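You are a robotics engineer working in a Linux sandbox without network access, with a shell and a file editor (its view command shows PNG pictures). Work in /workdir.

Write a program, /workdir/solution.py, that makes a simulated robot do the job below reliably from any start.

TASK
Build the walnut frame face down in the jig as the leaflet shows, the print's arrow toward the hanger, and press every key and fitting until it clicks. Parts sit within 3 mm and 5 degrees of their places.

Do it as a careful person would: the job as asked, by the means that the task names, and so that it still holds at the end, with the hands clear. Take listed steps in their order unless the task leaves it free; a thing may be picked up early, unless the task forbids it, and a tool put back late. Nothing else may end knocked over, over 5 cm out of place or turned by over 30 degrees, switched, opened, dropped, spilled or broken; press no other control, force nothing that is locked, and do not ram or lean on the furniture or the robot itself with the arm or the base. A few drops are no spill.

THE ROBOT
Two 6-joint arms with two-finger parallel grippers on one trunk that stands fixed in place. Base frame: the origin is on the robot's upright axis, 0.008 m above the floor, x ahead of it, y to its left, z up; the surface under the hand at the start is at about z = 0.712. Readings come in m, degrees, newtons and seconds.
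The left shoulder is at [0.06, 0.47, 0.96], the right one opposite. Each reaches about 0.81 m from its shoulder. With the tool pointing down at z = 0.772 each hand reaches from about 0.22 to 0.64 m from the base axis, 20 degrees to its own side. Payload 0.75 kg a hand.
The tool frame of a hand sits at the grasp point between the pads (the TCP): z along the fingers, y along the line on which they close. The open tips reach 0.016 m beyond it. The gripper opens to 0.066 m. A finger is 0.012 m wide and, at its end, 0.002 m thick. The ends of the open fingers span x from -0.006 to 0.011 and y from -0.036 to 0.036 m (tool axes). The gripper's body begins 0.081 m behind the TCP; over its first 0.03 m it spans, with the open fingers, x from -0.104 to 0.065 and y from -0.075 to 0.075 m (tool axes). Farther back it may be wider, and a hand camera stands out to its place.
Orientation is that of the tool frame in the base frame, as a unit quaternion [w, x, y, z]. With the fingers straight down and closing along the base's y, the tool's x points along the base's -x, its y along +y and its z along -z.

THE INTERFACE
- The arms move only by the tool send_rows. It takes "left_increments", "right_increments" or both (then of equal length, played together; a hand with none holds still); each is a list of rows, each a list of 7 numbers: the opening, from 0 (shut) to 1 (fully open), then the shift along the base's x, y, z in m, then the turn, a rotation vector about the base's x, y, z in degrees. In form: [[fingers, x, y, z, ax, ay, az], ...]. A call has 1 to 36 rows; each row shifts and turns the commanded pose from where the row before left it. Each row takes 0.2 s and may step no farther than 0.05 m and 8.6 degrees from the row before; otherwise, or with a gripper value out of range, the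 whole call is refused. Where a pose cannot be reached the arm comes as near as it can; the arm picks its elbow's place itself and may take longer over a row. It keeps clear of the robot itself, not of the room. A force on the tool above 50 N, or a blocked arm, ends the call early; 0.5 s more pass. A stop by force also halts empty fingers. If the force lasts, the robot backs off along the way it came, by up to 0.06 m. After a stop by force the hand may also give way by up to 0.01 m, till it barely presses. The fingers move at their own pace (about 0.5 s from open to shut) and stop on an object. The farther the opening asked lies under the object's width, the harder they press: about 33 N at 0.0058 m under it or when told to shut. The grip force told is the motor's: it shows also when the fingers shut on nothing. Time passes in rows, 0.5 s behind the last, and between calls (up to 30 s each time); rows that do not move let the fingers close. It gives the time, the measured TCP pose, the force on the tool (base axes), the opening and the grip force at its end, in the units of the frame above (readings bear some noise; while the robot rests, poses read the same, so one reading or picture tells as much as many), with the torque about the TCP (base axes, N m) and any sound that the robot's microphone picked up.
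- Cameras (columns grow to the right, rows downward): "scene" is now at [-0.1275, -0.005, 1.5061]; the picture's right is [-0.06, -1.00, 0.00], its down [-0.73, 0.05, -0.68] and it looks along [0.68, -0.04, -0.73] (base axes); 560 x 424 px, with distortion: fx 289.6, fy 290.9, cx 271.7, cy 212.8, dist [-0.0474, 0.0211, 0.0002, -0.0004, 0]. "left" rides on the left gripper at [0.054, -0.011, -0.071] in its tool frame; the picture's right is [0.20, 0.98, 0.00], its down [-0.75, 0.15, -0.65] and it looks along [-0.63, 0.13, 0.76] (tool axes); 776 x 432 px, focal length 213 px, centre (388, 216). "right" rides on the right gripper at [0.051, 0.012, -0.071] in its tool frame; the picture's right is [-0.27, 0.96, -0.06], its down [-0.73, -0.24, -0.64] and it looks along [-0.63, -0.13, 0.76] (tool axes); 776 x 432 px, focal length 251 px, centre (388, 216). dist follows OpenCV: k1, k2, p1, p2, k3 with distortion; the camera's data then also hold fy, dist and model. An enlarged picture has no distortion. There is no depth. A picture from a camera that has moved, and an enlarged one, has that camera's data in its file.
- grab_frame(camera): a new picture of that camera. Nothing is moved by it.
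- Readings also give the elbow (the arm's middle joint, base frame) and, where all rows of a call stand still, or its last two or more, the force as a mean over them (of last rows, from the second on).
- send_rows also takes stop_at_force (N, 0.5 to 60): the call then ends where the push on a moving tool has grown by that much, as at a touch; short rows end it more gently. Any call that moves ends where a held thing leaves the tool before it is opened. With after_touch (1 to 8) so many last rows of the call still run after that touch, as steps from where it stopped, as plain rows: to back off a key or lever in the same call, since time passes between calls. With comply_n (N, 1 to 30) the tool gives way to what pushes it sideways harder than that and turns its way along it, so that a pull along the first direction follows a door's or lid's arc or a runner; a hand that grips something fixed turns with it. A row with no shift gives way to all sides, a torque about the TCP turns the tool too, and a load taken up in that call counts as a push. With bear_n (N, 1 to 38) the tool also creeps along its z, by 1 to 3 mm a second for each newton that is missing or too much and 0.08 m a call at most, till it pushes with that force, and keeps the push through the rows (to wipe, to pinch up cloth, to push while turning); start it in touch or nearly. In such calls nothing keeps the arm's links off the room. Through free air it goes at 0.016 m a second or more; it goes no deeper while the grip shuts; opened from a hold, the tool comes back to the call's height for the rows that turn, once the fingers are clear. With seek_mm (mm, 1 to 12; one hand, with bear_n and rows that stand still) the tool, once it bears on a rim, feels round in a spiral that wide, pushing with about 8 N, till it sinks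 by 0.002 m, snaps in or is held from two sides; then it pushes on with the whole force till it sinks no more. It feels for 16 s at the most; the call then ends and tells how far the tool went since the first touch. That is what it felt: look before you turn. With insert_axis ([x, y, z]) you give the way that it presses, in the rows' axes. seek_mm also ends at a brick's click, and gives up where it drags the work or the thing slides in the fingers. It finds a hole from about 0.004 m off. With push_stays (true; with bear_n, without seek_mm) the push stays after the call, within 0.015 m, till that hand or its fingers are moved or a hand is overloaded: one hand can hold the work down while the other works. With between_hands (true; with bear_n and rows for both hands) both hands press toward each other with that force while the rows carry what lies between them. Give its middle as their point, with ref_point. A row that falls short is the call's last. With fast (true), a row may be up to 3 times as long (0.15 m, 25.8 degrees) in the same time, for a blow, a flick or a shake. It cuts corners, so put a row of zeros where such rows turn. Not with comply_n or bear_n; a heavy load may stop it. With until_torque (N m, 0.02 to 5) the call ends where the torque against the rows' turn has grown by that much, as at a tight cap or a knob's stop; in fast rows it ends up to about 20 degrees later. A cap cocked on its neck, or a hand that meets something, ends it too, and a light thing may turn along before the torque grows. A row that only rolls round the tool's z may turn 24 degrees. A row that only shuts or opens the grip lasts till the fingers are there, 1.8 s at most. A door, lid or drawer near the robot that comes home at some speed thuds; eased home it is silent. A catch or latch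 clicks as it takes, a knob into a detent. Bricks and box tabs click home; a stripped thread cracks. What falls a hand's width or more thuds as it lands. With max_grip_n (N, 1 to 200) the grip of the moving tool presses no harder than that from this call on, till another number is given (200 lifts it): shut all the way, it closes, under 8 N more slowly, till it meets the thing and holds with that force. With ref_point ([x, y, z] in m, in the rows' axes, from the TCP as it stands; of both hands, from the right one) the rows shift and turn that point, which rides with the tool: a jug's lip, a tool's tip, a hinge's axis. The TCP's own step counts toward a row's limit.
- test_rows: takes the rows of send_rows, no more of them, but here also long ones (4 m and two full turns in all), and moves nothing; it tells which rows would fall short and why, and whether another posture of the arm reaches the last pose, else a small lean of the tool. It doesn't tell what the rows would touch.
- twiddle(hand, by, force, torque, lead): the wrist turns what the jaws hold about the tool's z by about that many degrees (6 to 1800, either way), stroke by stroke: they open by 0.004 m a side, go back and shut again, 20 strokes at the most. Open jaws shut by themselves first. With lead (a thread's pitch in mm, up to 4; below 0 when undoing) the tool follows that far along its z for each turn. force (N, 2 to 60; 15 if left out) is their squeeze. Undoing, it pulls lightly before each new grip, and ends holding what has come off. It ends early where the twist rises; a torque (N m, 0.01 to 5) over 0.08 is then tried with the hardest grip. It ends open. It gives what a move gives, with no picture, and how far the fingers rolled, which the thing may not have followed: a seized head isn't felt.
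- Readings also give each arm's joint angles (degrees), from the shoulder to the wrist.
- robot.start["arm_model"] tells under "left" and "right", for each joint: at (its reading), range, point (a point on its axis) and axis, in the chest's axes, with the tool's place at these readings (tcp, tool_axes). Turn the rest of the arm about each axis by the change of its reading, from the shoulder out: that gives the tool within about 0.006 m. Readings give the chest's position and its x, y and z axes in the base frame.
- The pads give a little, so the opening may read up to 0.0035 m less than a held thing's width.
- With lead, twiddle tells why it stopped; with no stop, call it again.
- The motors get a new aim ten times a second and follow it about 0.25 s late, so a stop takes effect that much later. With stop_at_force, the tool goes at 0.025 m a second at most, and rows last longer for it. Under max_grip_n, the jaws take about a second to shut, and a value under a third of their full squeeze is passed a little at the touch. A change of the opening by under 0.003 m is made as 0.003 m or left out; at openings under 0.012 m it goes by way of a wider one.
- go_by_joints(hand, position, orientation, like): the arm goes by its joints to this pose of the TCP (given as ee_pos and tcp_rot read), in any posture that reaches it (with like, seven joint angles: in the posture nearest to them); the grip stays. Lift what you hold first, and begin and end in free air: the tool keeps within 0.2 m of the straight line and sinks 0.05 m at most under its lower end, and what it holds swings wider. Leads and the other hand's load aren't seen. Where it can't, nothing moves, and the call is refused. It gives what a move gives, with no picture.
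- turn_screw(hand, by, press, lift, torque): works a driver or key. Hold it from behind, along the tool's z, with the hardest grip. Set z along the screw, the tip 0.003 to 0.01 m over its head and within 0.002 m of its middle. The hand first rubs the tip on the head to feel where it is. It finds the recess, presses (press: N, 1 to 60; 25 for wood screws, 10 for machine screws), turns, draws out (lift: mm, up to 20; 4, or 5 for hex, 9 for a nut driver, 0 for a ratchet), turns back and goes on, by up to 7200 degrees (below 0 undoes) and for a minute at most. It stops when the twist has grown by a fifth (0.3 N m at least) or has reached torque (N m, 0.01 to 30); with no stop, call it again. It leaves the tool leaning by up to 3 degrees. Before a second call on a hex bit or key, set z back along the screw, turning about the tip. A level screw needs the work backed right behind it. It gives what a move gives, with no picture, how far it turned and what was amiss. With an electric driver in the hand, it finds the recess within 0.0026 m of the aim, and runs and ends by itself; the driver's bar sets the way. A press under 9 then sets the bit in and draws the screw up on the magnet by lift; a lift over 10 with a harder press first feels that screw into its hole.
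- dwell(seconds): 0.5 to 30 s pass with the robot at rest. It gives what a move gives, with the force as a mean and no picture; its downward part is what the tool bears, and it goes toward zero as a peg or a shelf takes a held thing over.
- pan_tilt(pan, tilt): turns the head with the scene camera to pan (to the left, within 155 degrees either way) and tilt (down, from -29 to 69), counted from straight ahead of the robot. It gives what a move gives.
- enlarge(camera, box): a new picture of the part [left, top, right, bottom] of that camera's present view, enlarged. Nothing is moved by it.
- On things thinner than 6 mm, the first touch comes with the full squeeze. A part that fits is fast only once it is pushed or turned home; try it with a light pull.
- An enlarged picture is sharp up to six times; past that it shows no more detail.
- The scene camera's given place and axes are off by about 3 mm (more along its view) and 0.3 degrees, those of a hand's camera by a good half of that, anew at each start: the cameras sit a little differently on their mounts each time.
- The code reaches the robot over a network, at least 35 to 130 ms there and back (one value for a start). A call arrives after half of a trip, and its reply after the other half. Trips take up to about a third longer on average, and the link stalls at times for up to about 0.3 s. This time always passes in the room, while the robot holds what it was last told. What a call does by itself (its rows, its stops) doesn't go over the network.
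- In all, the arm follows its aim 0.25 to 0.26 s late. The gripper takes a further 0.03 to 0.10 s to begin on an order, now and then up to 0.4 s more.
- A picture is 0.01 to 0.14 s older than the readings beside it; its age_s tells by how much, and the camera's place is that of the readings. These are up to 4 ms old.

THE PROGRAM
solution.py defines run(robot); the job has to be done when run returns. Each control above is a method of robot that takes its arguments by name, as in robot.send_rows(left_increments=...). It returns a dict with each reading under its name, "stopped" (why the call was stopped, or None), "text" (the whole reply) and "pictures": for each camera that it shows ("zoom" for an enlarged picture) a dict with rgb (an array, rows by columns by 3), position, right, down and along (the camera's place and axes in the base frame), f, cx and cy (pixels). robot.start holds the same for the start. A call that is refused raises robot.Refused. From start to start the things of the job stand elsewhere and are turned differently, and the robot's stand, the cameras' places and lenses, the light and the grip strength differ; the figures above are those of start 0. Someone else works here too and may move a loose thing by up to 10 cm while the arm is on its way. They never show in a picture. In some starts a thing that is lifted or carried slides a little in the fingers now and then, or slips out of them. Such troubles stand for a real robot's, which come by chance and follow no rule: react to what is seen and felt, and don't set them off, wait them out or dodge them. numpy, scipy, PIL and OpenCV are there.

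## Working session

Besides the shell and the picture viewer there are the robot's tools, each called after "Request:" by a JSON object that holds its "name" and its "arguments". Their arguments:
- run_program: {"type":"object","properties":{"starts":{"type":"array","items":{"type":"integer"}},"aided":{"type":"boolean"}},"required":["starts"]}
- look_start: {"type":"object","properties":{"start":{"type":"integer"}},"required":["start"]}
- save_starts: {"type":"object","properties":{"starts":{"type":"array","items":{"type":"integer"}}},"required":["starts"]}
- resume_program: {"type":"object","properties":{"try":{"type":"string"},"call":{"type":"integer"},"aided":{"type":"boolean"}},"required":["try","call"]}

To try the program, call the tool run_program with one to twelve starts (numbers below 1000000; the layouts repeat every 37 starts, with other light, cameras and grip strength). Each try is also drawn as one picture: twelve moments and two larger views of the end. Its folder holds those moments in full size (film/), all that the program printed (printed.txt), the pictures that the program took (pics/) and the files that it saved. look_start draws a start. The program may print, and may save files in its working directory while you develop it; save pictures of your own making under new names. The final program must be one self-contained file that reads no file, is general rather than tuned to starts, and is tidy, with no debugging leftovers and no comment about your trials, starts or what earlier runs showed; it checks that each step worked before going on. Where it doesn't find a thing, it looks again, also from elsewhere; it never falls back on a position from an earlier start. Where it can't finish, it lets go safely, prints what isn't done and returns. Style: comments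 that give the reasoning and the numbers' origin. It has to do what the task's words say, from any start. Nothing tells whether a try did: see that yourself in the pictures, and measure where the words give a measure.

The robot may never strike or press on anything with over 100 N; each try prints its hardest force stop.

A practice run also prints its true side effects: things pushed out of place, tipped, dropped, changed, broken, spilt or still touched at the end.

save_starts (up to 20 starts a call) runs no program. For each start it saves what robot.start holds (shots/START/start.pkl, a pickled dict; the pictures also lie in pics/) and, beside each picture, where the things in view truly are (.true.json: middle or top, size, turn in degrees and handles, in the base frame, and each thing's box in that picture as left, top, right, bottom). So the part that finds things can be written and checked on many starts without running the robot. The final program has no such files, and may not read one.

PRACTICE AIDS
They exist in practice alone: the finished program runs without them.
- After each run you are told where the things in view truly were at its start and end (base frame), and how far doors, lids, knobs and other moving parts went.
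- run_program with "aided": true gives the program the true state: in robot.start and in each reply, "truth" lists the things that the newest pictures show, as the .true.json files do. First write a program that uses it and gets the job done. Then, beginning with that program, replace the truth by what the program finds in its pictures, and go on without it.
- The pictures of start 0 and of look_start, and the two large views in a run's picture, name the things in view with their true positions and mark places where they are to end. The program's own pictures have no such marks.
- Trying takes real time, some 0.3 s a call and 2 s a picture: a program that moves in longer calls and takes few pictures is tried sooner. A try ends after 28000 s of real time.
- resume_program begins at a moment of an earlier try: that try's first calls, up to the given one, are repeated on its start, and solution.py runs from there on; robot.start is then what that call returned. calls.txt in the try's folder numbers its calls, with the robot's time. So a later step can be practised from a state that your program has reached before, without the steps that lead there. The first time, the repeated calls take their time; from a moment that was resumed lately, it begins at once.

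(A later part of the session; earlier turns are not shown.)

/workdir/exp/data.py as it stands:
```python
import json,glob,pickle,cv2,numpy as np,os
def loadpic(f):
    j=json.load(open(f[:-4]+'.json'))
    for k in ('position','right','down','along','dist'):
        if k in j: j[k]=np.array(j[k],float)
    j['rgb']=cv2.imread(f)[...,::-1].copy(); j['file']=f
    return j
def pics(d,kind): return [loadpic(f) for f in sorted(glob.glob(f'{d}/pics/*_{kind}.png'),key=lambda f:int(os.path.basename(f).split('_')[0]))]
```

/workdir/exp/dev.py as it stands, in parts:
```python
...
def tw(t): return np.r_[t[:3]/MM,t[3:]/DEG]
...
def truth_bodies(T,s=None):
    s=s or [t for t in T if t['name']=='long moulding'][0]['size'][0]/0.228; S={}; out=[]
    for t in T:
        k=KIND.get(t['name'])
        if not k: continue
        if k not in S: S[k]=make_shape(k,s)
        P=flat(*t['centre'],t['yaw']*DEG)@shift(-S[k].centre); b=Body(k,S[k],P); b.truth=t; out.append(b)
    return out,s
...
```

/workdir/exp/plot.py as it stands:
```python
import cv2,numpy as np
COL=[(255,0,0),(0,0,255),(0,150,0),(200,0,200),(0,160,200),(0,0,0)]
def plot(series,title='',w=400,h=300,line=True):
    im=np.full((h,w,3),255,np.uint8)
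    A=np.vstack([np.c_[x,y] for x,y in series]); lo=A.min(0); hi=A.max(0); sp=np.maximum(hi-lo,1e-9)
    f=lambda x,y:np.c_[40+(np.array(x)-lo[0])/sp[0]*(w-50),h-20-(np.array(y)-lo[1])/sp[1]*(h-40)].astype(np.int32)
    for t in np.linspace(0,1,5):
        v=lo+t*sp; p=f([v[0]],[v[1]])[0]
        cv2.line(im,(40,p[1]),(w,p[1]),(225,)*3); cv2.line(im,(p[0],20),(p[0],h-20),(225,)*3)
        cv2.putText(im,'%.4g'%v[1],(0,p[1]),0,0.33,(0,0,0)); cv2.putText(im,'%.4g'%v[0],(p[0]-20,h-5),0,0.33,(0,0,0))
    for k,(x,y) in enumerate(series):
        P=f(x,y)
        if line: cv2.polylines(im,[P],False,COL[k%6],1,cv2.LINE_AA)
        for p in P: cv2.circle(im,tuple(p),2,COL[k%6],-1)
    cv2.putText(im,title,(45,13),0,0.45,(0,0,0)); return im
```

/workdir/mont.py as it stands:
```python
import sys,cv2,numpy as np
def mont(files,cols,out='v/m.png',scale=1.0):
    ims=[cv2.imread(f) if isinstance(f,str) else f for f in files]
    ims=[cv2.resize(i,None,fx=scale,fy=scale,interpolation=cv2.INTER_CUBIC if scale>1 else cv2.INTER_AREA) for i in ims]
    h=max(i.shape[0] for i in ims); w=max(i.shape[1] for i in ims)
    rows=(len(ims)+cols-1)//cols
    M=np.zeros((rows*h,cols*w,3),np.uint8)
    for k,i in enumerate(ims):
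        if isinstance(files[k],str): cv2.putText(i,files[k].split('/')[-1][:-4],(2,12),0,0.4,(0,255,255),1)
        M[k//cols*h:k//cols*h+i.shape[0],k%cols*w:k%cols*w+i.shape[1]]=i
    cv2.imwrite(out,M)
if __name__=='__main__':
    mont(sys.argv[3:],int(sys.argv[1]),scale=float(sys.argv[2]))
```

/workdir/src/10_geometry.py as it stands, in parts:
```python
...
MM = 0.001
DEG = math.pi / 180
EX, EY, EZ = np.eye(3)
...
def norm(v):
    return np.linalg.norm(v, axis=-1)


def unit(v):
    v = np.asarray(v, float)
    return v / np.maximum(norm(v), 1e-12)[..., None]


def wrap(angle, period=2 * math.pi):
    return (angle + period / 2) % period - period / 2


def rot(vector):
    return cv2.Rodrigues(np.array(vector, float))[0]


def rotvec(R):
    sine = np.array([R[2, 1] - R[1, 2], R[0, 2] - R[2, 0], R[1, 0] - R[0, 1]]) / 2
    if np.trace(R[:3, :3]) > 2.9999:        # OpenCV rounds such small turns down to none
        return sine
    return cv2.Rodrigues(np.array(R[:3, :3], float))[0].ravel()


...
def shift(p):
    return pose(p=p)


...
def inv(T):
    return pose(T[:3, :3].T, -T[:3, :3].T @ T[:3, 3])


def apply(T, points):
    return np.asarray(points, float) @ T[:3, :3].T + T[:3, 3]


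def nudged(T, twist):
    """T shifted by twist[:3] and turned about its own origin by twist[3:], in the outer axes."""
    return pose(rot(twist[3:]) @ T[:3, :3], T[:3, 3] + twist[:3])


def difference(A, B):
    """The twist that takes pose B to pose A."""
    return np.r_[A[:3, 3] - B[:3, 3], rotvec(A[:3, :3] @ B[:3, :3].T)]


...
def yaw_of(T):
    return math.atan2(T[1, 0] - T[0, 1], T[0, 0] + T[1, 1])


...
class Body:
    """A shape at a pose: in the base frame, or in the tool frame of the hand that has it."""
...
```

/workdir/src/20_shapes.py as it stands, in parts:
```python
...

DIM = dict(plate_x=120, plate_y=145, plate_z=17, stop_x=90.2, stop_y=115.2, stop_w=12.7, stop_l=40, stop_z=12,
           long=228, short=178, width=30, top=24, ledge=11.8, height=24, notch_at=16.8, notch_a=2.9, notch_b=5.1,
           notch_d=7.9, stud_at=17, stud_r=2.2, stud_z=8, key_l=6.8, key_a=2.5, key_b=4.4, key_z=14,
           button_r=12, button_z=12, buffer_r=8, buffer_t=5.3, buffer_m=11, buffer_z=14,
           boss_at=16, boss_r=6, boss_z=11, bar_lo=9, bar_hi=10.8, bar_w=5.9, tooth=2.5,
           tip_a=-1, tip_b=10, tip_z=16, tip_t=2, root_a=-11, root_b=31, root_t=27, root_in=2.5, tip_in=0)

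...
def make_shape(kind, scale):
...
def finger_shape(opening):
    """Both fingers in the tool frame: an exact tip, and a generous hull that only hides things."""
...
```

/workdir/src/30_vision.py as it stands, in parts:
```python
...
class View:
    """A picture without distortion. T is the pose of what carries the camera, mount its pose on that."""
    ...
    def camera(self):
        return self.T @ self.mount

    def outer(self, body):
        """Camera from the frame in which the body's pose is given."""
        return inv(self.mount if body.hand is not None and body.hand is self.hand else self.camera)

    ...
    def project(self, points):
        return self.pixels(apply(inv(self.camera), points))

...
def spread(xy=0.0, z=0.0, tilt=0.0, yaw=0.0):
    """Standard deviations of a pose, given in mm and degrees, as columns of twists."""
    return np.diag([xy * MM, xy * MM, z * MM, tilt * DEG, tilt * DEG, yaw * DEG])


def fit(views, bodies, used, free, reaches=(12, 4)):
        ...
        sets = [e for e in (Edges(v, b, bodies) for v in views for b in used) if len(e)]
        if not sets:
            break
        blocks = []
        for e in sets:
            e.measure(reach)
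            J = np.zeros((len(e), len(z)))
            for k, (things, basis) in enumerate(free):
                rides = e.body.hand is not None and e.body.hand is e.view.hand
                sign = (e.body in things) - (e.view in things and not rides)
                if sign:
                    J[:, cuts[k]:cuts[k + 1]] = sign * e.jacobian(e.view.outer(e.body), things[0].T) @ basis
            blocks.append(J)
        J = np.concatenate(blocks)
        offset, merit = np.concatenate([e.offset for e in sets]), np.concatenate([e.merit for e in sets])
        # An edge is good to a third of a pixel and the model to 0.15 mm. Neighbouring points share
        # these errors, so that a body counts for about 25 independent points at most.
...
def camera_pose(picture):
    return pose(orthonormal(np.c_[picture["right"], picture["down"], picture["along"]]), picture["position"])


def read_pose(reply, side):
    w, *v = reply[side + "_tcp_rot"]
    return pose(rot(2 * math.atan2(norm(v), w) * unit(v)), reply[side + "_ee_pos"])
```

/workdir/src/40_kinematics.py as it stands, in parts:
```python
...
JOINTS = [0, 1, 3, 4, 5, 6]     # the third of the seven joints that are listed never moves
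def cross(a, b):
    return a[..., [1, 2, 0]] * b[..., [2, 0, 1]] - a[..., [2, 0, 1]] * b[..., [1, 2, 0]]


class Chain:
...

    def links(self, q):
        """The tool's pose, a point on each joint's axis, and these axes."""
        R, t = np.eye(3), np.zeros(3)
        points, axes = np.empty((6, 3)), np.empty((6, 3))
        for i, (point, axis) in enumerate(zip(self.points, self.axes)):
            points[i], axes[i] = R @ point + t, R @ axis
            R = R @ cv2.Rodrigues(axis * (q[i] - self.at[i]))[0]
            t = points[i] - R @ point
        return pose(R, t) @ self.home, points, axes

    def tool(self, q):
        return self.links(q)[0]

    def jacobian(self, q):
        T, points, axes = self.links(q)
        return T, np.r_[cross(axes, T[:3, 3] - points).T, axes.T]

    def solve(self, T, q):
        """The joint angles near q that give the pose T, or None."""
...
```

View /workdir/v/m.png

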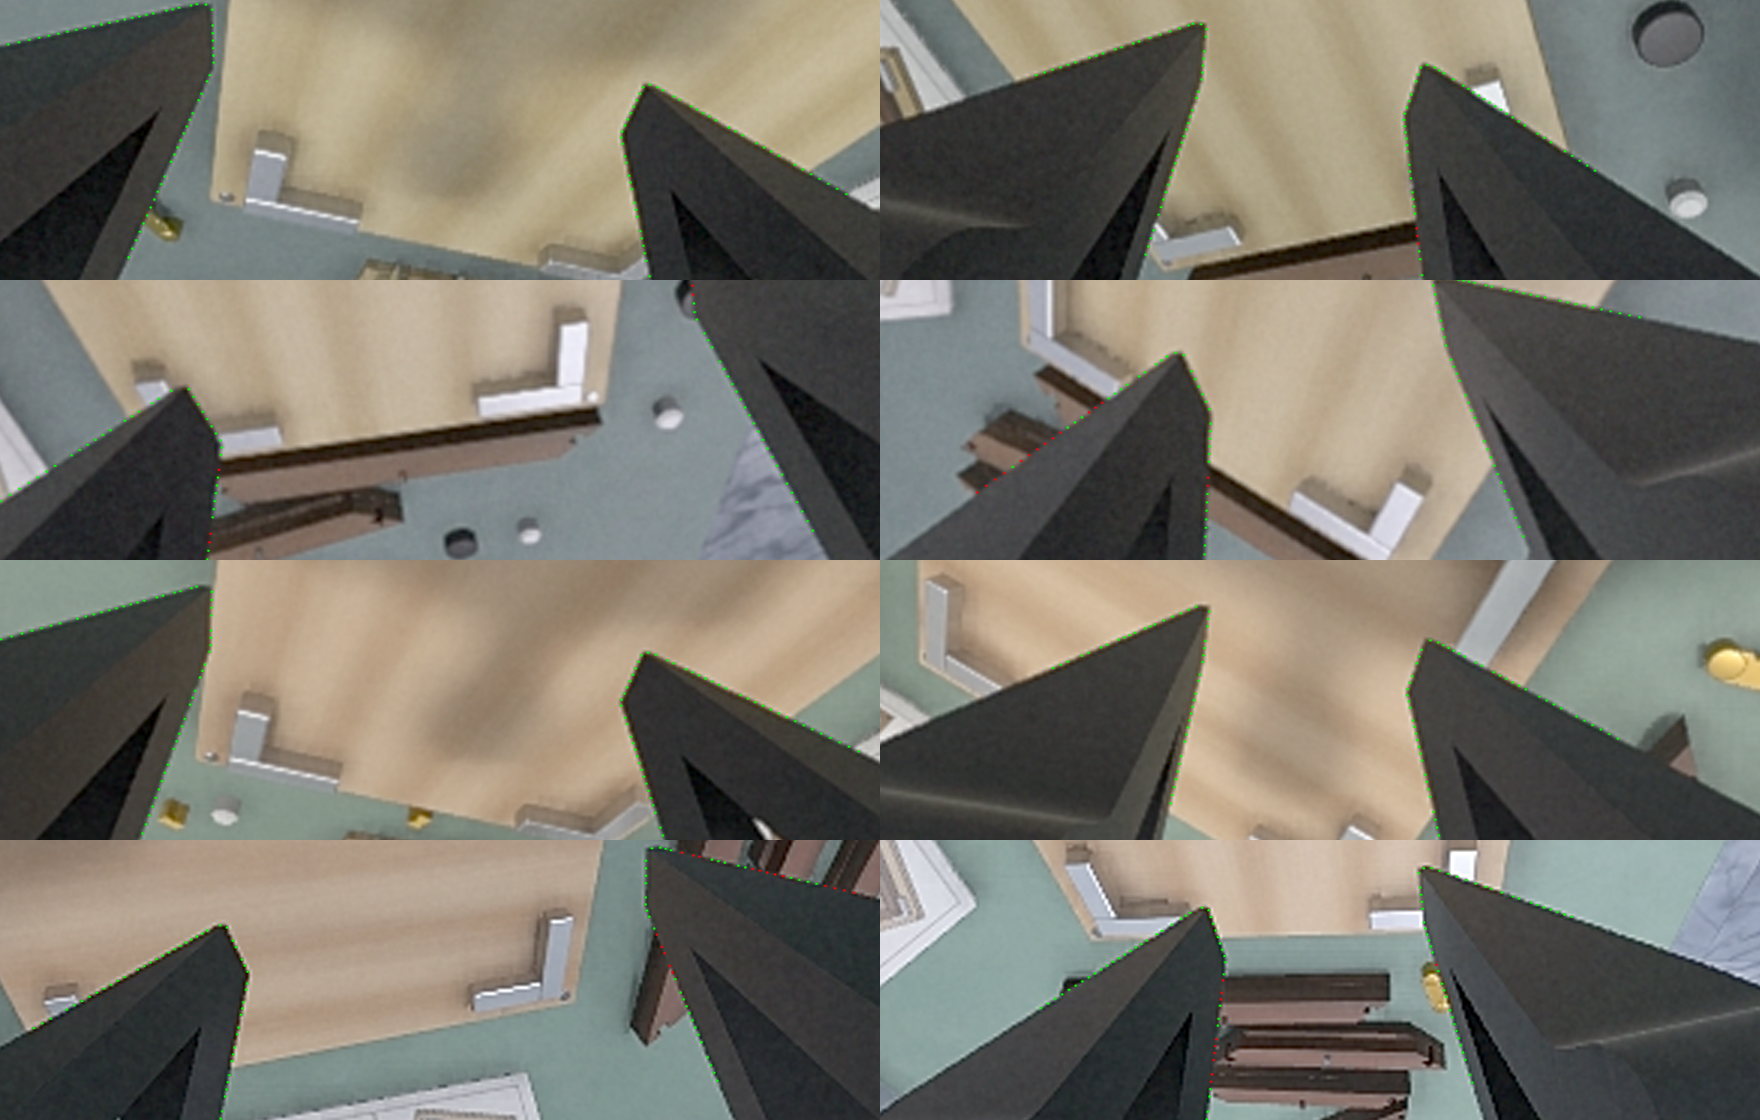

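```bash
cd /workdir; sed -i 's/tip_a=-1, tip_b=10, tip_z=16, tip_t=2, root_a=-11, root_b=31, root_t=27, root_in=2.5/tip_a=-1.1, tip_b=8.8, tip_z=16, tip_t=1.7, root_a=-24.6, root_b=21.7, root_t=31.6, root_in=6.4/' src/20_shapes.py
cat > exp/f8.py <<'E'
from dev import *
O=pickle.load(open('/tmp/f2.pkl','rb')); ims=[]
for d,o in O.items():
    st=pickle.load(open(d+'/start.pkl','rb')); B,s=truth_bodies(st['truth'])
    jig=Body('jig',make_shape('jig',s),o['jig'].copy()); 
    fit(o['scene'],B+[jig],[b for b in B if b.kind!='key'],[(o['scene'],spread(4,4,.4,.4))],(20,10,4)); fit(o['scene'],B+[jig],[jig],[([jig],spread(5,5,0.01,1))],(20,10,4)); print(jig.T[:3,3]*1e3,(jig.T[2,3]-B[0].T[2,3])/s*1e3)
    for h in('left','right'):
        R=o[h]['R']; K=o[h]['K']; x=o[h]['x']
        def model(x,r): return nudged(jig.T,x[12:18])@inv(jig.T)@K.tool(r['q']+x[:6])@nudged(np.eye(4),x[6:12])
        off=[]
        for r in R:
            F=Body('fingers',finger_shape(r['g']),np.eye(4),r['v'].hand); r['F']=F
            if r['g']>0.02: fit([r['v']],[F],[F],[([F],spread(2,2,.01,.01))],(12,6,3)); off.append(F.T[:3,3])
        off=np.mean(off,0)
        for it in range(4):
            for r in R:
                v=r['v']; v.T=model(x,r); r['F'].T=shift(off); S=spread(6,6,2,2)
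                f=fit([v],B+[jig,r['F']],[jig],[([v],S)],(12,6,3) if it<2 else (5,3,3)); r['score']=f[jig][0]
                S=np.linalg.inv(S); C=np.linalg.inv(S@fit.information@S); r['C']=C; r['W']=np.linalg.cholesky(np.linalg.inv(C+spread(.3,.3,.1,.1)**2)).T
            good=[r for r in R if r['score']>0.72]
            def res(x): return np.r_[np.concatenate([r['W']@difference(r['v'].T,model(x,r)) for r in good]),x[:6]/(3*DEG),(x[6:9]+off)/.0002,x[9:12]/(.2*DEG),x[12:15]/.005,x[15:18]/(.3*DEG)]
            x=least_squares(res,x,loss='soft_l1',x_scale=1e-3).x
        E=np.array([tw(difference(r['v'].T,model(x,r))) for r in good])
        print(h,len(good),'dq',x[:6]/DEG,'mount',tw(x[6:12]),'base',tw(x[12:]),'rms',E.std(0))
        Q=[];G=[]
        for r in good:
            T,J=K.jacobian(r['q']+x[:6]); Q.append(np.linalg.solve(J,difference(r['v'].T,model(x,r)))/DEG)
            c=T[:3,:3]@[0,0,-0.1]; G.append(J.T@np.r_[-EZ,np.cross(c,-EZ)])
        Q=np.array(Q);G=np.array(G); print('   joint rms',Q.std(0))
        for j in (1,2,3,4): ims.append(plot([(G[:,j],Q[:,j])],'%s %s joint %d vs gravity arm'%(d[-1],h,j),line=False,h=220))
        o[h]['x']=x; o['jig2']=jig.T
mont(ims,4); pickle.dump(O,open('/tmp/f8.pkl','wb'))
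E
time python3 exp/f8.py
```

```text
[483.17 -18.52 730.51] 18.380993299156422
left 30 dq [ 1.96  0.16  0.06 -6.26 -2.34 -0.55] mount [-1.11  1.44  0.59 -0.01  0.02 -0.  ] base [-6.7  -4.01 -1.34  0.51  0.05  0.25] rms [0.5  0.67 0.68 0.2  0.16 0.06]
   joint rms [0.12 0.24 0.52 0.29 0.49 0.32]
right 30 dq [-0.38 -0.06  0.38  1.74 -0.91  3.4 ] mount [-0.52  0.44 -0.26  0.07 -0.11  0.01] base [-0.94 -1.35  2.83  0.23  0.17  0.  ] rms [0.71 0.42 0.56 0.11 0.16 0.09]
   joint rms [0.15 0.16 0.31 0.17 0.35 0.23]
[475.44 -62.79 736.89] 19.87608294142058
left 30 dq [ 0.48 -0.08  0.4  -1.07 -0.73 -2.79] mount [ 1.44 -0.56  0.35  0.12 -0.03  0.01] base [-0.75  0.66  2.11  0.06  0.18  0.  ] rms [0.94 0.68 0.95 0.18 0.27 0.05]
   joint rms [0.19 0.37 0.76 0.37 0.63 0.39]
right 30 dq [-1.02  0.08 -0.17  3.03 -2.34  2.61] mount [ 0.76  1.49 -3.02  0.04 -0.14  0.01] base [-11.44  -1.9    3.31  -0.16   0.35  -0.08] rms [0.59 0.51 0.75 0.09 0.19 0.09]
   joint rms [0.16 0.16 0.34 0.38 0.39 0.44]
real	0m23.764s
user	0m21.496s
sys	0m1.755s
```

View /workdir/v/m.png

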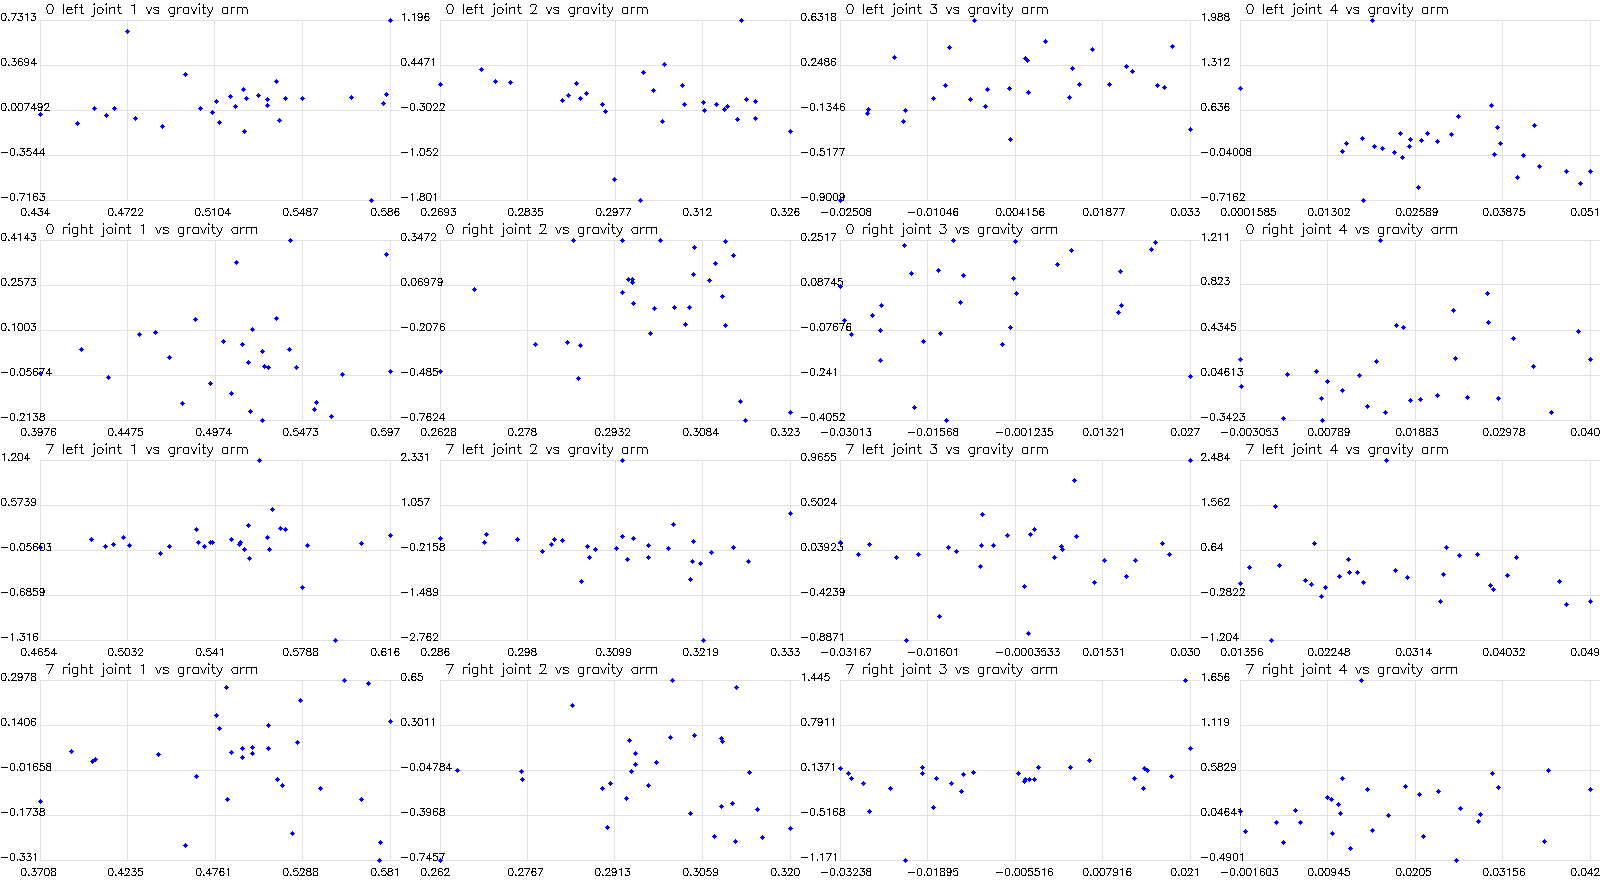

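```bash
cd /workdir
sed -i 's/plate_z=17/plate_z=17.6/' src/20_shapes.py
python3 - <<'E'
s=open('/workdir/src/40_kinematics.py').read()
s=s.replace('''    def links(self, q):''','''    def bent(self, errors):
        """The chain with its joints' zeros, its foot, its two long links and its tool a little off."""
        other = copy.copy(self)
        stretch = np.zeros((6, 3))
        stretch[2:] += errors[12] * unit(self.points[2] - self.points[1])
        stretch[3:] += errors[13] * unit(self.points[4] - self.points[2])
        foot = nudged(shift(self.points[1]), errors[6:12]) @ shift(-self.points[1])
        other.at = self.at - errors[:6]
        other.points, other.axes = apply(foot, self.points + stretch), self.axes @ foot[:3, :3].T
        other.home = foot @ shift(stretch[5]) @ self.home @ nudged(np.eye(4), errors[14:20])
        return other

    def links(self, q):''')
open('/workdir/src/40_kinematics.py','w').write(s)
s=open('/workdir/src/10_geometry.py').read()
open('/workdir/src/10_geometry.py','w').write('import copy\n'+s)
E
cat > src/50_arm.py <<'E'


# ---------------------------------------------------------------------------------------------
# One arm. Paths are planned by the joints and sent as rows of the commanded pose.
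# ---------------------------------------------------------------------------------------------

WIDEST = 0.066
DOWN = np.diag([-1.0, 1, -1])
TIP = np.array([3.85, 0, 16]) * MM      # the middle of the fingertips' edges, in the tool frame


class Trouble(Exception):
    """A step did not work; the message says what was seen or felt."""


class Link:
    """Passes calls to the robot and keeps the newest readings."""

    def __init__(self, robot):
        self.robot, self.readings, self.clicks = robot, robot.start, 0

    def call(self, name, **arguments):
        try:
            reply = getattr(self.robot, name)(**arguments)
        except self.robot.Refused as refusal:
            raise Trouble(f"{name} was refused: {refusal}") from refusal
        if "left_ee_pos" in reply:
            self.readings = reply
        return reply

    def picture(self, camera, box=None):
        if box is None:
            return self.call("grab_frame", camera=camera)["pictures"][camera]
        return self.call("enlarge", camera=camera, box=[int(round(b)) for b in box])["pictures"]["zoom"]


class Arm:
    def __init__(self, link, side):
        start = link.robot.start
        self.link, self.side, self.sign = link, side, 1 if side == "left" else -1
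        self.nominal = self.chain = Chain(start, side)      # as the motors tell it, and as it truly is
        self.shoulder = self.nominal.points[1]
        self.lens = start["pictures"][side]
        self.mount = inv(read_pose(start, side)) @ camera_pose(self.lens)
        self.command = self.joints
        self.opening = WIDEST
        self.held = None
        # Friction stops each joint short of its command, by this much when it last rose (first
        # row) or fell. These are first guesses; each move measures them again.
        self.lag = np.radians([[0.13, -0.15, -0.05, 0.25, 0.25, 0.25], [-0.13, -2.6, -0.65, -0.25, -0.25, -0.25]])

    def reading(self, name):
        return np.array(self.link.readings[f"{self.side}_{name}"])

    @property
    def joints(self):
        """The joint readings, refined to agree with the tool's pose, which is told more finely."""
        rough = np.radians(self.reading("joint angles"))[JOINTS]
        fine = self.nominal.solve(read_pose(self.link.readings, self.side), rough)
        return rough if fine is None or np.abs(fine - rough).max() > 1.5 * DEG else fine

    @property
    def pose(self):
        return self.chain.tool(self.joints)

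    def allowed(self, q):
        """Within the joints' ranges, with elbow and wrist bent enough for rows to steer them."""
        margin = np.radians([5, 2, 12, 8, 8, 4])
        return q is not None and (q > self.chain.low + margin).all() and (q < self.chain.high - margin).all() and q[4] > 12 * DEG

    def reach(self, T):
        """The joint angles, elbow up and wrist bent downward, that put the tool at T, or None."""
        out = apply(T, -0.2 * EZ) - self.shoulder       # the wrist lies 0.2 m behind the TCP
        if not 0.17 < norm(out[:2]) < norm(out) + 1e-9 < 0.606:
            return None
        azimuth, fold = math.atan2(out[1], out[0]), math.acos(norm(out) / 0.606)
        rise = math.asin(out[2] / norm(out))
        # Upper arm and forearm are equally long; the upper arm rises at 78.8 degrees at reading 0.
        q = np.array([-self.sign * azimuth, 78.8 * DEG - rise - fold, 11.2 * DEG + 2 * fold, 0, 0, 0])
        _, _, axes = self.chain.links(q)
        ahead = -self.sign * axes[3]
        q[4] = math.acos(np.clip(ahead @ T[:3, 2], -1, 1))
        q[3] = math.atan2(cross(axes[4], cross(ahead, T[:3, 2])) @ axes[3], axes[4] @ cross(ahead, T[:3, 2]))
        q[5] = -self.sign * yaw_of(inv(self.chain.tool(q)) @ T)
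        q = self.chain.solve(T, q)
        if q is not None:
            q[5] = wrap(q[5])
        return q if self.allowed(q) else None

    def rows(self, path, step=0.04, twist=8.0):
        """Rows that take the command through these joint angles, by straight lines in joint space."""
        rows, T = [], self.nominal.tool(self.command)
        for goal in path:
            start = self.command
            speed = np.array([self.nominal.jacobian(q)[1] @ (goal - start) for q in np.linspace(start, goal, 5)])
            n = 1 + int(max(norm(speed[:, :3]).max() / step, norm(speed[:, 3:]).max() / (twist * DEG)))
            for q in np.linspace(start, goal, n + 1)[1:]:
                T, before = self.nominal.tool(q), T
                change = difference(T, before)
                rows.append([self.opening / WIDEST, *change[:3].tolist(), *(change[3:] / DEG).tolist()])
            self.command = goal
        return rows

    def still(self, count):
        return [[self.opening / WIDEST, 0, 0, 0, 0, 0, 0]] * count

    def send(self, rows, **options):
        for first in range(0, len(rows), 36):
            reply = self.link.call("send_rows", **{self.side + "_increments": rows[first:first + 36]}, **options)
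            if reply["stopped"]:
                break
        return reply

    def anchor(self, q):
        """Set the command outright. Rows only add to it, and a stop leaves it unknown."""
        T = self.nominal.tool(q)
        vector = rotvec(T)
        quaternion = [math.cos(norm(vector) / 2), *(math.sin(norm(vector) / 2) * unit(vector)).tolist()]
        self.link.call("go_by_joints", hand=self.side, position=T[:3, 3].tolist(), orientation=quaternion,
                       like=np.degrees(np.insert(q, 2, 0)).tolist())
        self.command = q

    def follow(self, path, step=0.04):
        """Move the joints through path, leading each by its lag so that it comes to rest on the goal."""
        before, command, commands = self.joints, self.command, []
        for goal in path:
            falls, moves = (goal < before).astype(int), np.abs(goal - before) > 1e-5
            command = np.where(moves, goal + self.lag[falls, range(6)], command)
            commands.append(command)
            before = goal
        reply = self.send(self.rows(commands, step) + self.still(1))
        if reply["stopped"]:
            raise Trouble(f"the {self.side} arm was stopped: {reply['stopped']}")
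        self.lag[falls[moves], moves] = (command - self.joints)[moves]

    def grip(self, opening, **options):
        self.opening = float(np.clip(opening, 0, WIDEST))
        self.send(self.still(3), **options)
        return float(self.reading("grip_width"))

    def look(self, at=None, radius=0.03):
        """A picture by the hand's camera: all of its view, or enlarged about a point."""
        box = None
        if at is not None:
            whole = View(self.lens, self.pose, self.mount)
            ring = whole.project(at + radius * np.r_[np.eye(3), -np.eye(3)])
            half = whole.size * np.clip((np.ptp(ring, axis=0) / whole.size).max(), 0.2, 1) / 2
            middle = np.clip((ring.min(0) + ring.max(0)) / 2, half, whole.size - half)
            box = np.r_[middle - half, middle + half]
        return View(self.link.picture(self.side, box), self.pose, self.mount, self.side)

    def fingers(self):
        return Body("fingers", finger_shape(float(self.reading("grip_width"))), np.eye(4), self.side)
E
sed -i 's/body.hand is self.hand/body.hand == self.hand/; s/e.body.hand is e.view.hand/e.body.hand == e.view.hand/' src/30_vision.py
cat > exp/hook.py <<'E'

# ---- dev only ----
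import pickle,time,os,sys
np.set_printoptions(precision=2,suppress=True,linewidth=220)
LOG=[]
def tw(t): return np.r_[t[:3]/MM,t[3:]/DEG]
_call=Link.call
def call(self,name,**kw):
    t=time.time(); r=_call(self,name,**kw)
    LOG.append(dict(n=len(LOG)+1,name=name,kw=kw,real=time.time()-t,r={k:v for k,v in r.items() if k!='pictures'},last={k:v for k,v in self.readings.items() if k not in('pictures','truth')}))
    return r
Link.call=call
def save_log(robot):
    pickle.dump(LOG,open('log.pkl','wb')); pickle.dump({k:v for k,v in robot.start.items() if k!='pictures'},open('start.pkl','wb'))
E
cat > exp/e5.py <<'E'
def run(robot):
    try: go(robot)
    finally: save_log(robot)
def go(robot):
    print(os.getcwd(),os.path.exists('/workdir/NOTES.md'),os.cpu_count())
    L=Link(robot); A=[Arm(L,s) for s in('left','right')]; rng=np.random.default_rng(0)
    for a in A: a.anchor(a.reach(pose(DOWN,(0.24,0.6*a.sign,1.0))))
    L.call('pan_tilt',pan=0,tilt=52); sc=View(L.picture('scene'))
    a=A[0]; z0=robot.start['truth'][0]['foot_top_z'][0]
    def zoom(X,w): c=sc.project(X); L.picture('scene',[c[0]-w,c[1]-w*.75,c[0]+w,c[1]+w*.75])
    if robot.start['left_ee_pos'][1]==0.0403:
      X=np.array([0.38,-0.1,1.0]); d=unit(X+0.1*EY-sc.camera[:3,3]); z=-EY; y=unit(d-z*(d@z)); R=np.c_[np.cross(y,z),y,z]
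      for k in range(4):
        q=a.reach(pose(R@rot(EZ*k*90*DEG),X))
        if q is not None: a.follow([q]); zoom(X+0.12*EY,70); print('hand pic',k,len(LOG))
    for P,lean in (((0.44,0.06),0),((0.54,-0.03),33)):
        az=math.atan2(P[1]-.47,P[0]-.06); R=rot(EZ*az)@rot(-EY*lean*DEG)@rot(EZ*(170 if lean else 40)*DEG)@DOWN
        T0=pose(R,(*P,z0+0.11)); print('q',a.reach(T0)/DEG)
        for dither in (0,1):
            for k in range(7):
                T=shift(np.r_[rng.uniform(-4,4,2),0]*MM)@T0
                a.follow([a.reach(shift(EZ*0.03)@T0),a.reach(shift(EZ*0.008)@T0)]); E=[]
                for i in range(5):
                    q=a.joints; now,J=a.chain.jacobian(q); e=T[:3,3]+EZ*(4-i)*1.5*MM-now[:3,3]
                    d=np.r_[np.linalg.solve(J[:3,:3],e),0,0,0]; d[np.abs(d)<0.008*DEG]=0; d[1]=max(d[1],0)
                    if dither:
                        _rows=a.rows; a.rows=lambda path,step:_rows([path[0]-np.eye(6)[1]*1.0*DEG,path[0]],step)
                    a.follow([q+d])
                    if dither: del a.rows
                    E.append(rot(-EZ*az)@(a.pose[:3,3]-T[:3,3]-EZ*(4-i)*1.5*MM)/MM)
                print('d',dither,' '.join('(%5.2f %5.2f %5.2f)'%tuple(e) for e in E),a.lag[:,:3].T.ravel()/DEG)
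        a.grip(0); a.follow([a.reach(shift(-EZ*0.055)@T0)]); T=a.nominal.tool(a.command)
        for i in range(1,24):
            q=a.nominal.solve(shift(-EZ*i*0.002)@T,a.command); r=a.send(a.rows([q])+a.still(2))
            print('down',i*2,tw(difference(a.pose,T)),a.reading('force'),(a.command-a.joints)/DEG,r['stopped'])
            if r['stopped'] or abs(a.reading('force')[2])>35: break
        a.follow([a.reach(T0),a.reach(shift(-EZ*0.06)@T0)])
        for f in (10,30):
            r=a.send(a.still(10),bear_n=f,insert_axis=[0,0,-1]); print('bear',f,tw(difference(a.pose,T)),a.reading('force'),r['stopped'],[l for l in r['text'].split('\n') if not l.startswith(('left','right','chest','head'))])
            r=a.send(a.still(3)); print('after',tw(difference(a.pose,T)),a.reading('force'))
        r=a.send([[0,0,0,0.03,0,0,0]]*2+a.still(2)); print('up60',tw(difference(a.pose,T)))
        a.anchor(a.reach(shift(EZ*0.03)@T0)); a.grip(0.066)
E
cat src/*.py exp/hook.py exp/e5.py > solution.py
python3 - <<'E'
import sys; sys.path.insert(0,'/workdir/exp')
from dev import *
class R: start=pickle.load(open('/workdir/shots/0/start.pkl','rb'))
rng=np.random.default_rng(0)
for s in('left','right'):
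    a=Arm(Link(R),s); n=0;t=time.time()
    for i in range(500):
        q=np.radians([rng.uniform(-70,70),rng.uniform(0,67),rng.uniform(20,110),rng.uniform(-120,120),rng.uniform(15,115),rng.uniform(-170,170)])
        r=a.reach(a.chain.tool(q)); n+= r is not None and np.abs(r-q).max()<1e-3
    print(n,(time.time()-t)/500)
E
```

```text
500 0.0006376419067382812
500 0.0006341471672058106
```

Request:
{"name": "run_program", "arguments": {"starts": [0], "aided": true}}

```text
start 0: the program ran to its end; ended at 329 s after 244 calls; force stops 0; side effects: none; picture: runs/007_start0/film.png
truly, at the start (base frame, m): long moulding middle [0.472, 0.16, 0.728], turned 2.0 degrees; short moulding middle [0.569, 0.224, 0.728], turned -165.0 degrees; long moulding middle [0.466, 0.415, 0.728], turned 16.0 degrees; short moulding middle [0.572, 0.328, 0.728], turned -9.0 degrees; acrylic pane middle [0.489, -0.319, 0.787], turned -88.0 degrees; window mount middle [0.531, -0.318, 0.788], turned -88.0 degrees; red pickup print middle [0.573, -0.316, 0.788], turned -88.0 degrees; studded backing board middle [0.612, -0.315, 0.788], turned -88.0 degrees; dovetail key middle [0.312, -0.147, 0.719], turned 150.0 degrees; retaining button middle [0.438, 0.278, 0.718], turned 17.0 degrees; dovetail key middle [0.386, -0.384, 0.719], turned 7.0 degrees; retaining button middle [0.324, 0.009, 0.718], turned 7.0 degrees; dovetail key middle [0.396, -0.436, 0.719], turned -156.0 degrees; dovetail key middle [0.455, -0.428, 0.719], turned 60.0 degrees; retaining button middle [0.306, 0.068, 0.718], turned 114.0 degrees; sawtooth hanger middle [0.333, -0.232, 0.717], turned 124.0 degrees
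truly, at the end (base frame, m): long moulding middle [0.472, 0.16, 0.728], turned 2.0 degrees; short moulding middle [0.569, 0.224, 0.728], turned -165.0 degrees; long moulding middle [0.466, 0.415, 0.728], turned 16.0 degrees; short moulding middle [0.572, 0.328, 0.728], turned -9.0 degrees; acrylic pane middle [0.489, -0.319, 0.787], turned -88.0 degrees; window mount middle [0.531, -0.318, 0.788], turned -88.0 degrees; red pickup print middle [0.573, -0.316, 0.788], turned -88.0 degrees; studded backing board middle [0.612, -0.315, 0.788], turned -88.0 degrees; retaining button middle [0.438, 0.278, 0.718], turned 17.0 degrees; dovetail key middle [0.386, -0.384, 0.719], turned 7.0 degrees; retaining button middle [0.324, 0.009, 0.718], turned 7.0 degrees; dovetail key middle [0.396, -0.436, 0.719], turned -156.0 degrees; dovetail key middle [0.455, -0.428, 0.719], turned 60.0 degrees; retaining button middle [0.306, 0.068, 0.718], turned 114.0 degrees; sawtooth hanger middle [0.333, -0.232, 0.717], turned 124.0 degrees; wall buffer middle [0.306, 0.159, 0.719], turned -14.0 degrees
own 10 [ -5.94   3.74 -22.68   1.06   1.07   0.07] [-7.3  8.9  2.9] [-0.17 -0.25 -1.45  0.16  0.19 -0.35] None
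down 12 [ -5.64   3.54 -24.08   1.06   1.07   0.07] [-8.3  7.1  2.3] [-0.16 -0.31 -1.2   0.16  0.   -0.34] None
down 14 [ -5.44   3.74 -25.88   1.06   1.07   0.07] [-7.6  6.8  3. ] [-0.13 -0.3  -1.19  0.13 -0.02 -0.3 ] None
down 16 [ -5.54   3.34 -28.08   1.06   1.07   0.07] [-7.7  7.6  3.3] [-0.17 -0.41 -1.    0.16 -0.1  -0.35] None
down 18 [ -5.34   3.24 -30.58   1.11   1.17   0.06] [-7.5  7.3  4.2] [-0.15 -0.65 -0.57  0.09 -0.39 -0.29] None
down 20 [ -4.54   3.04 -31.08   0.92   0.89   0.19] [-2.2  1.9  1.4] [-0.15 -0.45 -0.8   0.31 -0.03 -0.53] None
down 22 [ -3.84   2.34 -30.68   0.65   0.76  -0.  ] [ 0.8 -1.   1.1] [-0.08 -0.28 -0.77 -0.05  0.07 -0.08] None
down 24 [ -4.24   2.44 -31.98   0.65   0.76  -0.  ] [-1.8  0.9  2.1] [-0.11 -0.08 -1.06 -0.03  0.14 -0.11] None
down 26 [ -4.54   3.74 -36.78   0.86   0.93   0.06] [-5.3  6.   3. ] [-0.06 -0.25 -1.17  0.01  0.16 -0.15] None
down 28 [ -4.24   3.44 -36.88   0.78   0.84   0.17] [-8.3  9.6  6.1] [-0.08 -0.07 -1.21  0.13  0.13 -0.35] None
down 30 [ -3.34   2.34 -36.88   0.65   0.76  -0.  ] [-8.7 10.1  5.6] [-0.05 -0.21 -0.57 -0.08 -0.22 -0.03] None
down 32 [ -2.94   1.94 -36.88   0.5    0.54   0.06] [-3.4  4.8  5.1] [-0.08  0.04 -0.79  0.07  0.   -0.2 ] None
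down 34 [ -2.14   0.84 -36.98   0.3    0.4    0.05] [-0.1 -1.   3.5] [-0.08 -0.01 -0.38  0.02 -0.11 -0.17] None
down 36 [ -1.84   0.54 -37.18   0.16   0.19   0.12] [-1.   1.7  6.7] [-0.11  0.27 -0.71  0.18  0.19 -0.35] None
down 38 [ -1.74   0.44 -37.38  -0.02   0.    -0.04] [-1.4  1.5 10.1] [-0.08  0.66 -1.25  0.02  0.6  -0.05] None
down 40 [ -1.44   0.24 -37.38  -0.07  -0.09  -0.03] [-1.8  2.8 11.1] [-0.08  0.88 -1.34  0.08  0.58 -0.1 ] None
down 42 [ -1.04   0.24 -37.48  -0.16  -0.18   0.08] [-1.5  2.5 12.1] [-0.08  1.13 -1.52  0.18  0.63 -0.26] None
down 44 [ -1.04   0.24 -37.48  -0.16  -0.18   0.08] [-1.9  2.9 11.2] [-0.08  1.4  -1.68  0.18  0.51 -0.26] None
down 46 [ -0.84   0.44 -37.58  -0.37  -0.35   0.01] [-1.1  1.2 14.7] [-0.03  1.88 -2.39  0.05  1.02 -0.07] None
bear 10 [ -8.14   5.84 -36.68   1.23   1.64   0.04] [-10.3  12.2  11.9] None ['time_s: 321.0']
after [ -8.14   5.84 -36.68   1.23   1.64   0.04] [-10.5  12.4  11.2]
bear 30 [ -5.34   3.14 -37.08   0.46   0.69   0.02] [-7.3 10.3 15.9] None ['time_s: 323.6']
after [ -5.24   3.14 -37.18   0.46   0.69   0.02] [-8.8  9.8 17.3]
up60 [-13.54  11.74 -28.08   3.02   3.13  -0.05]
```

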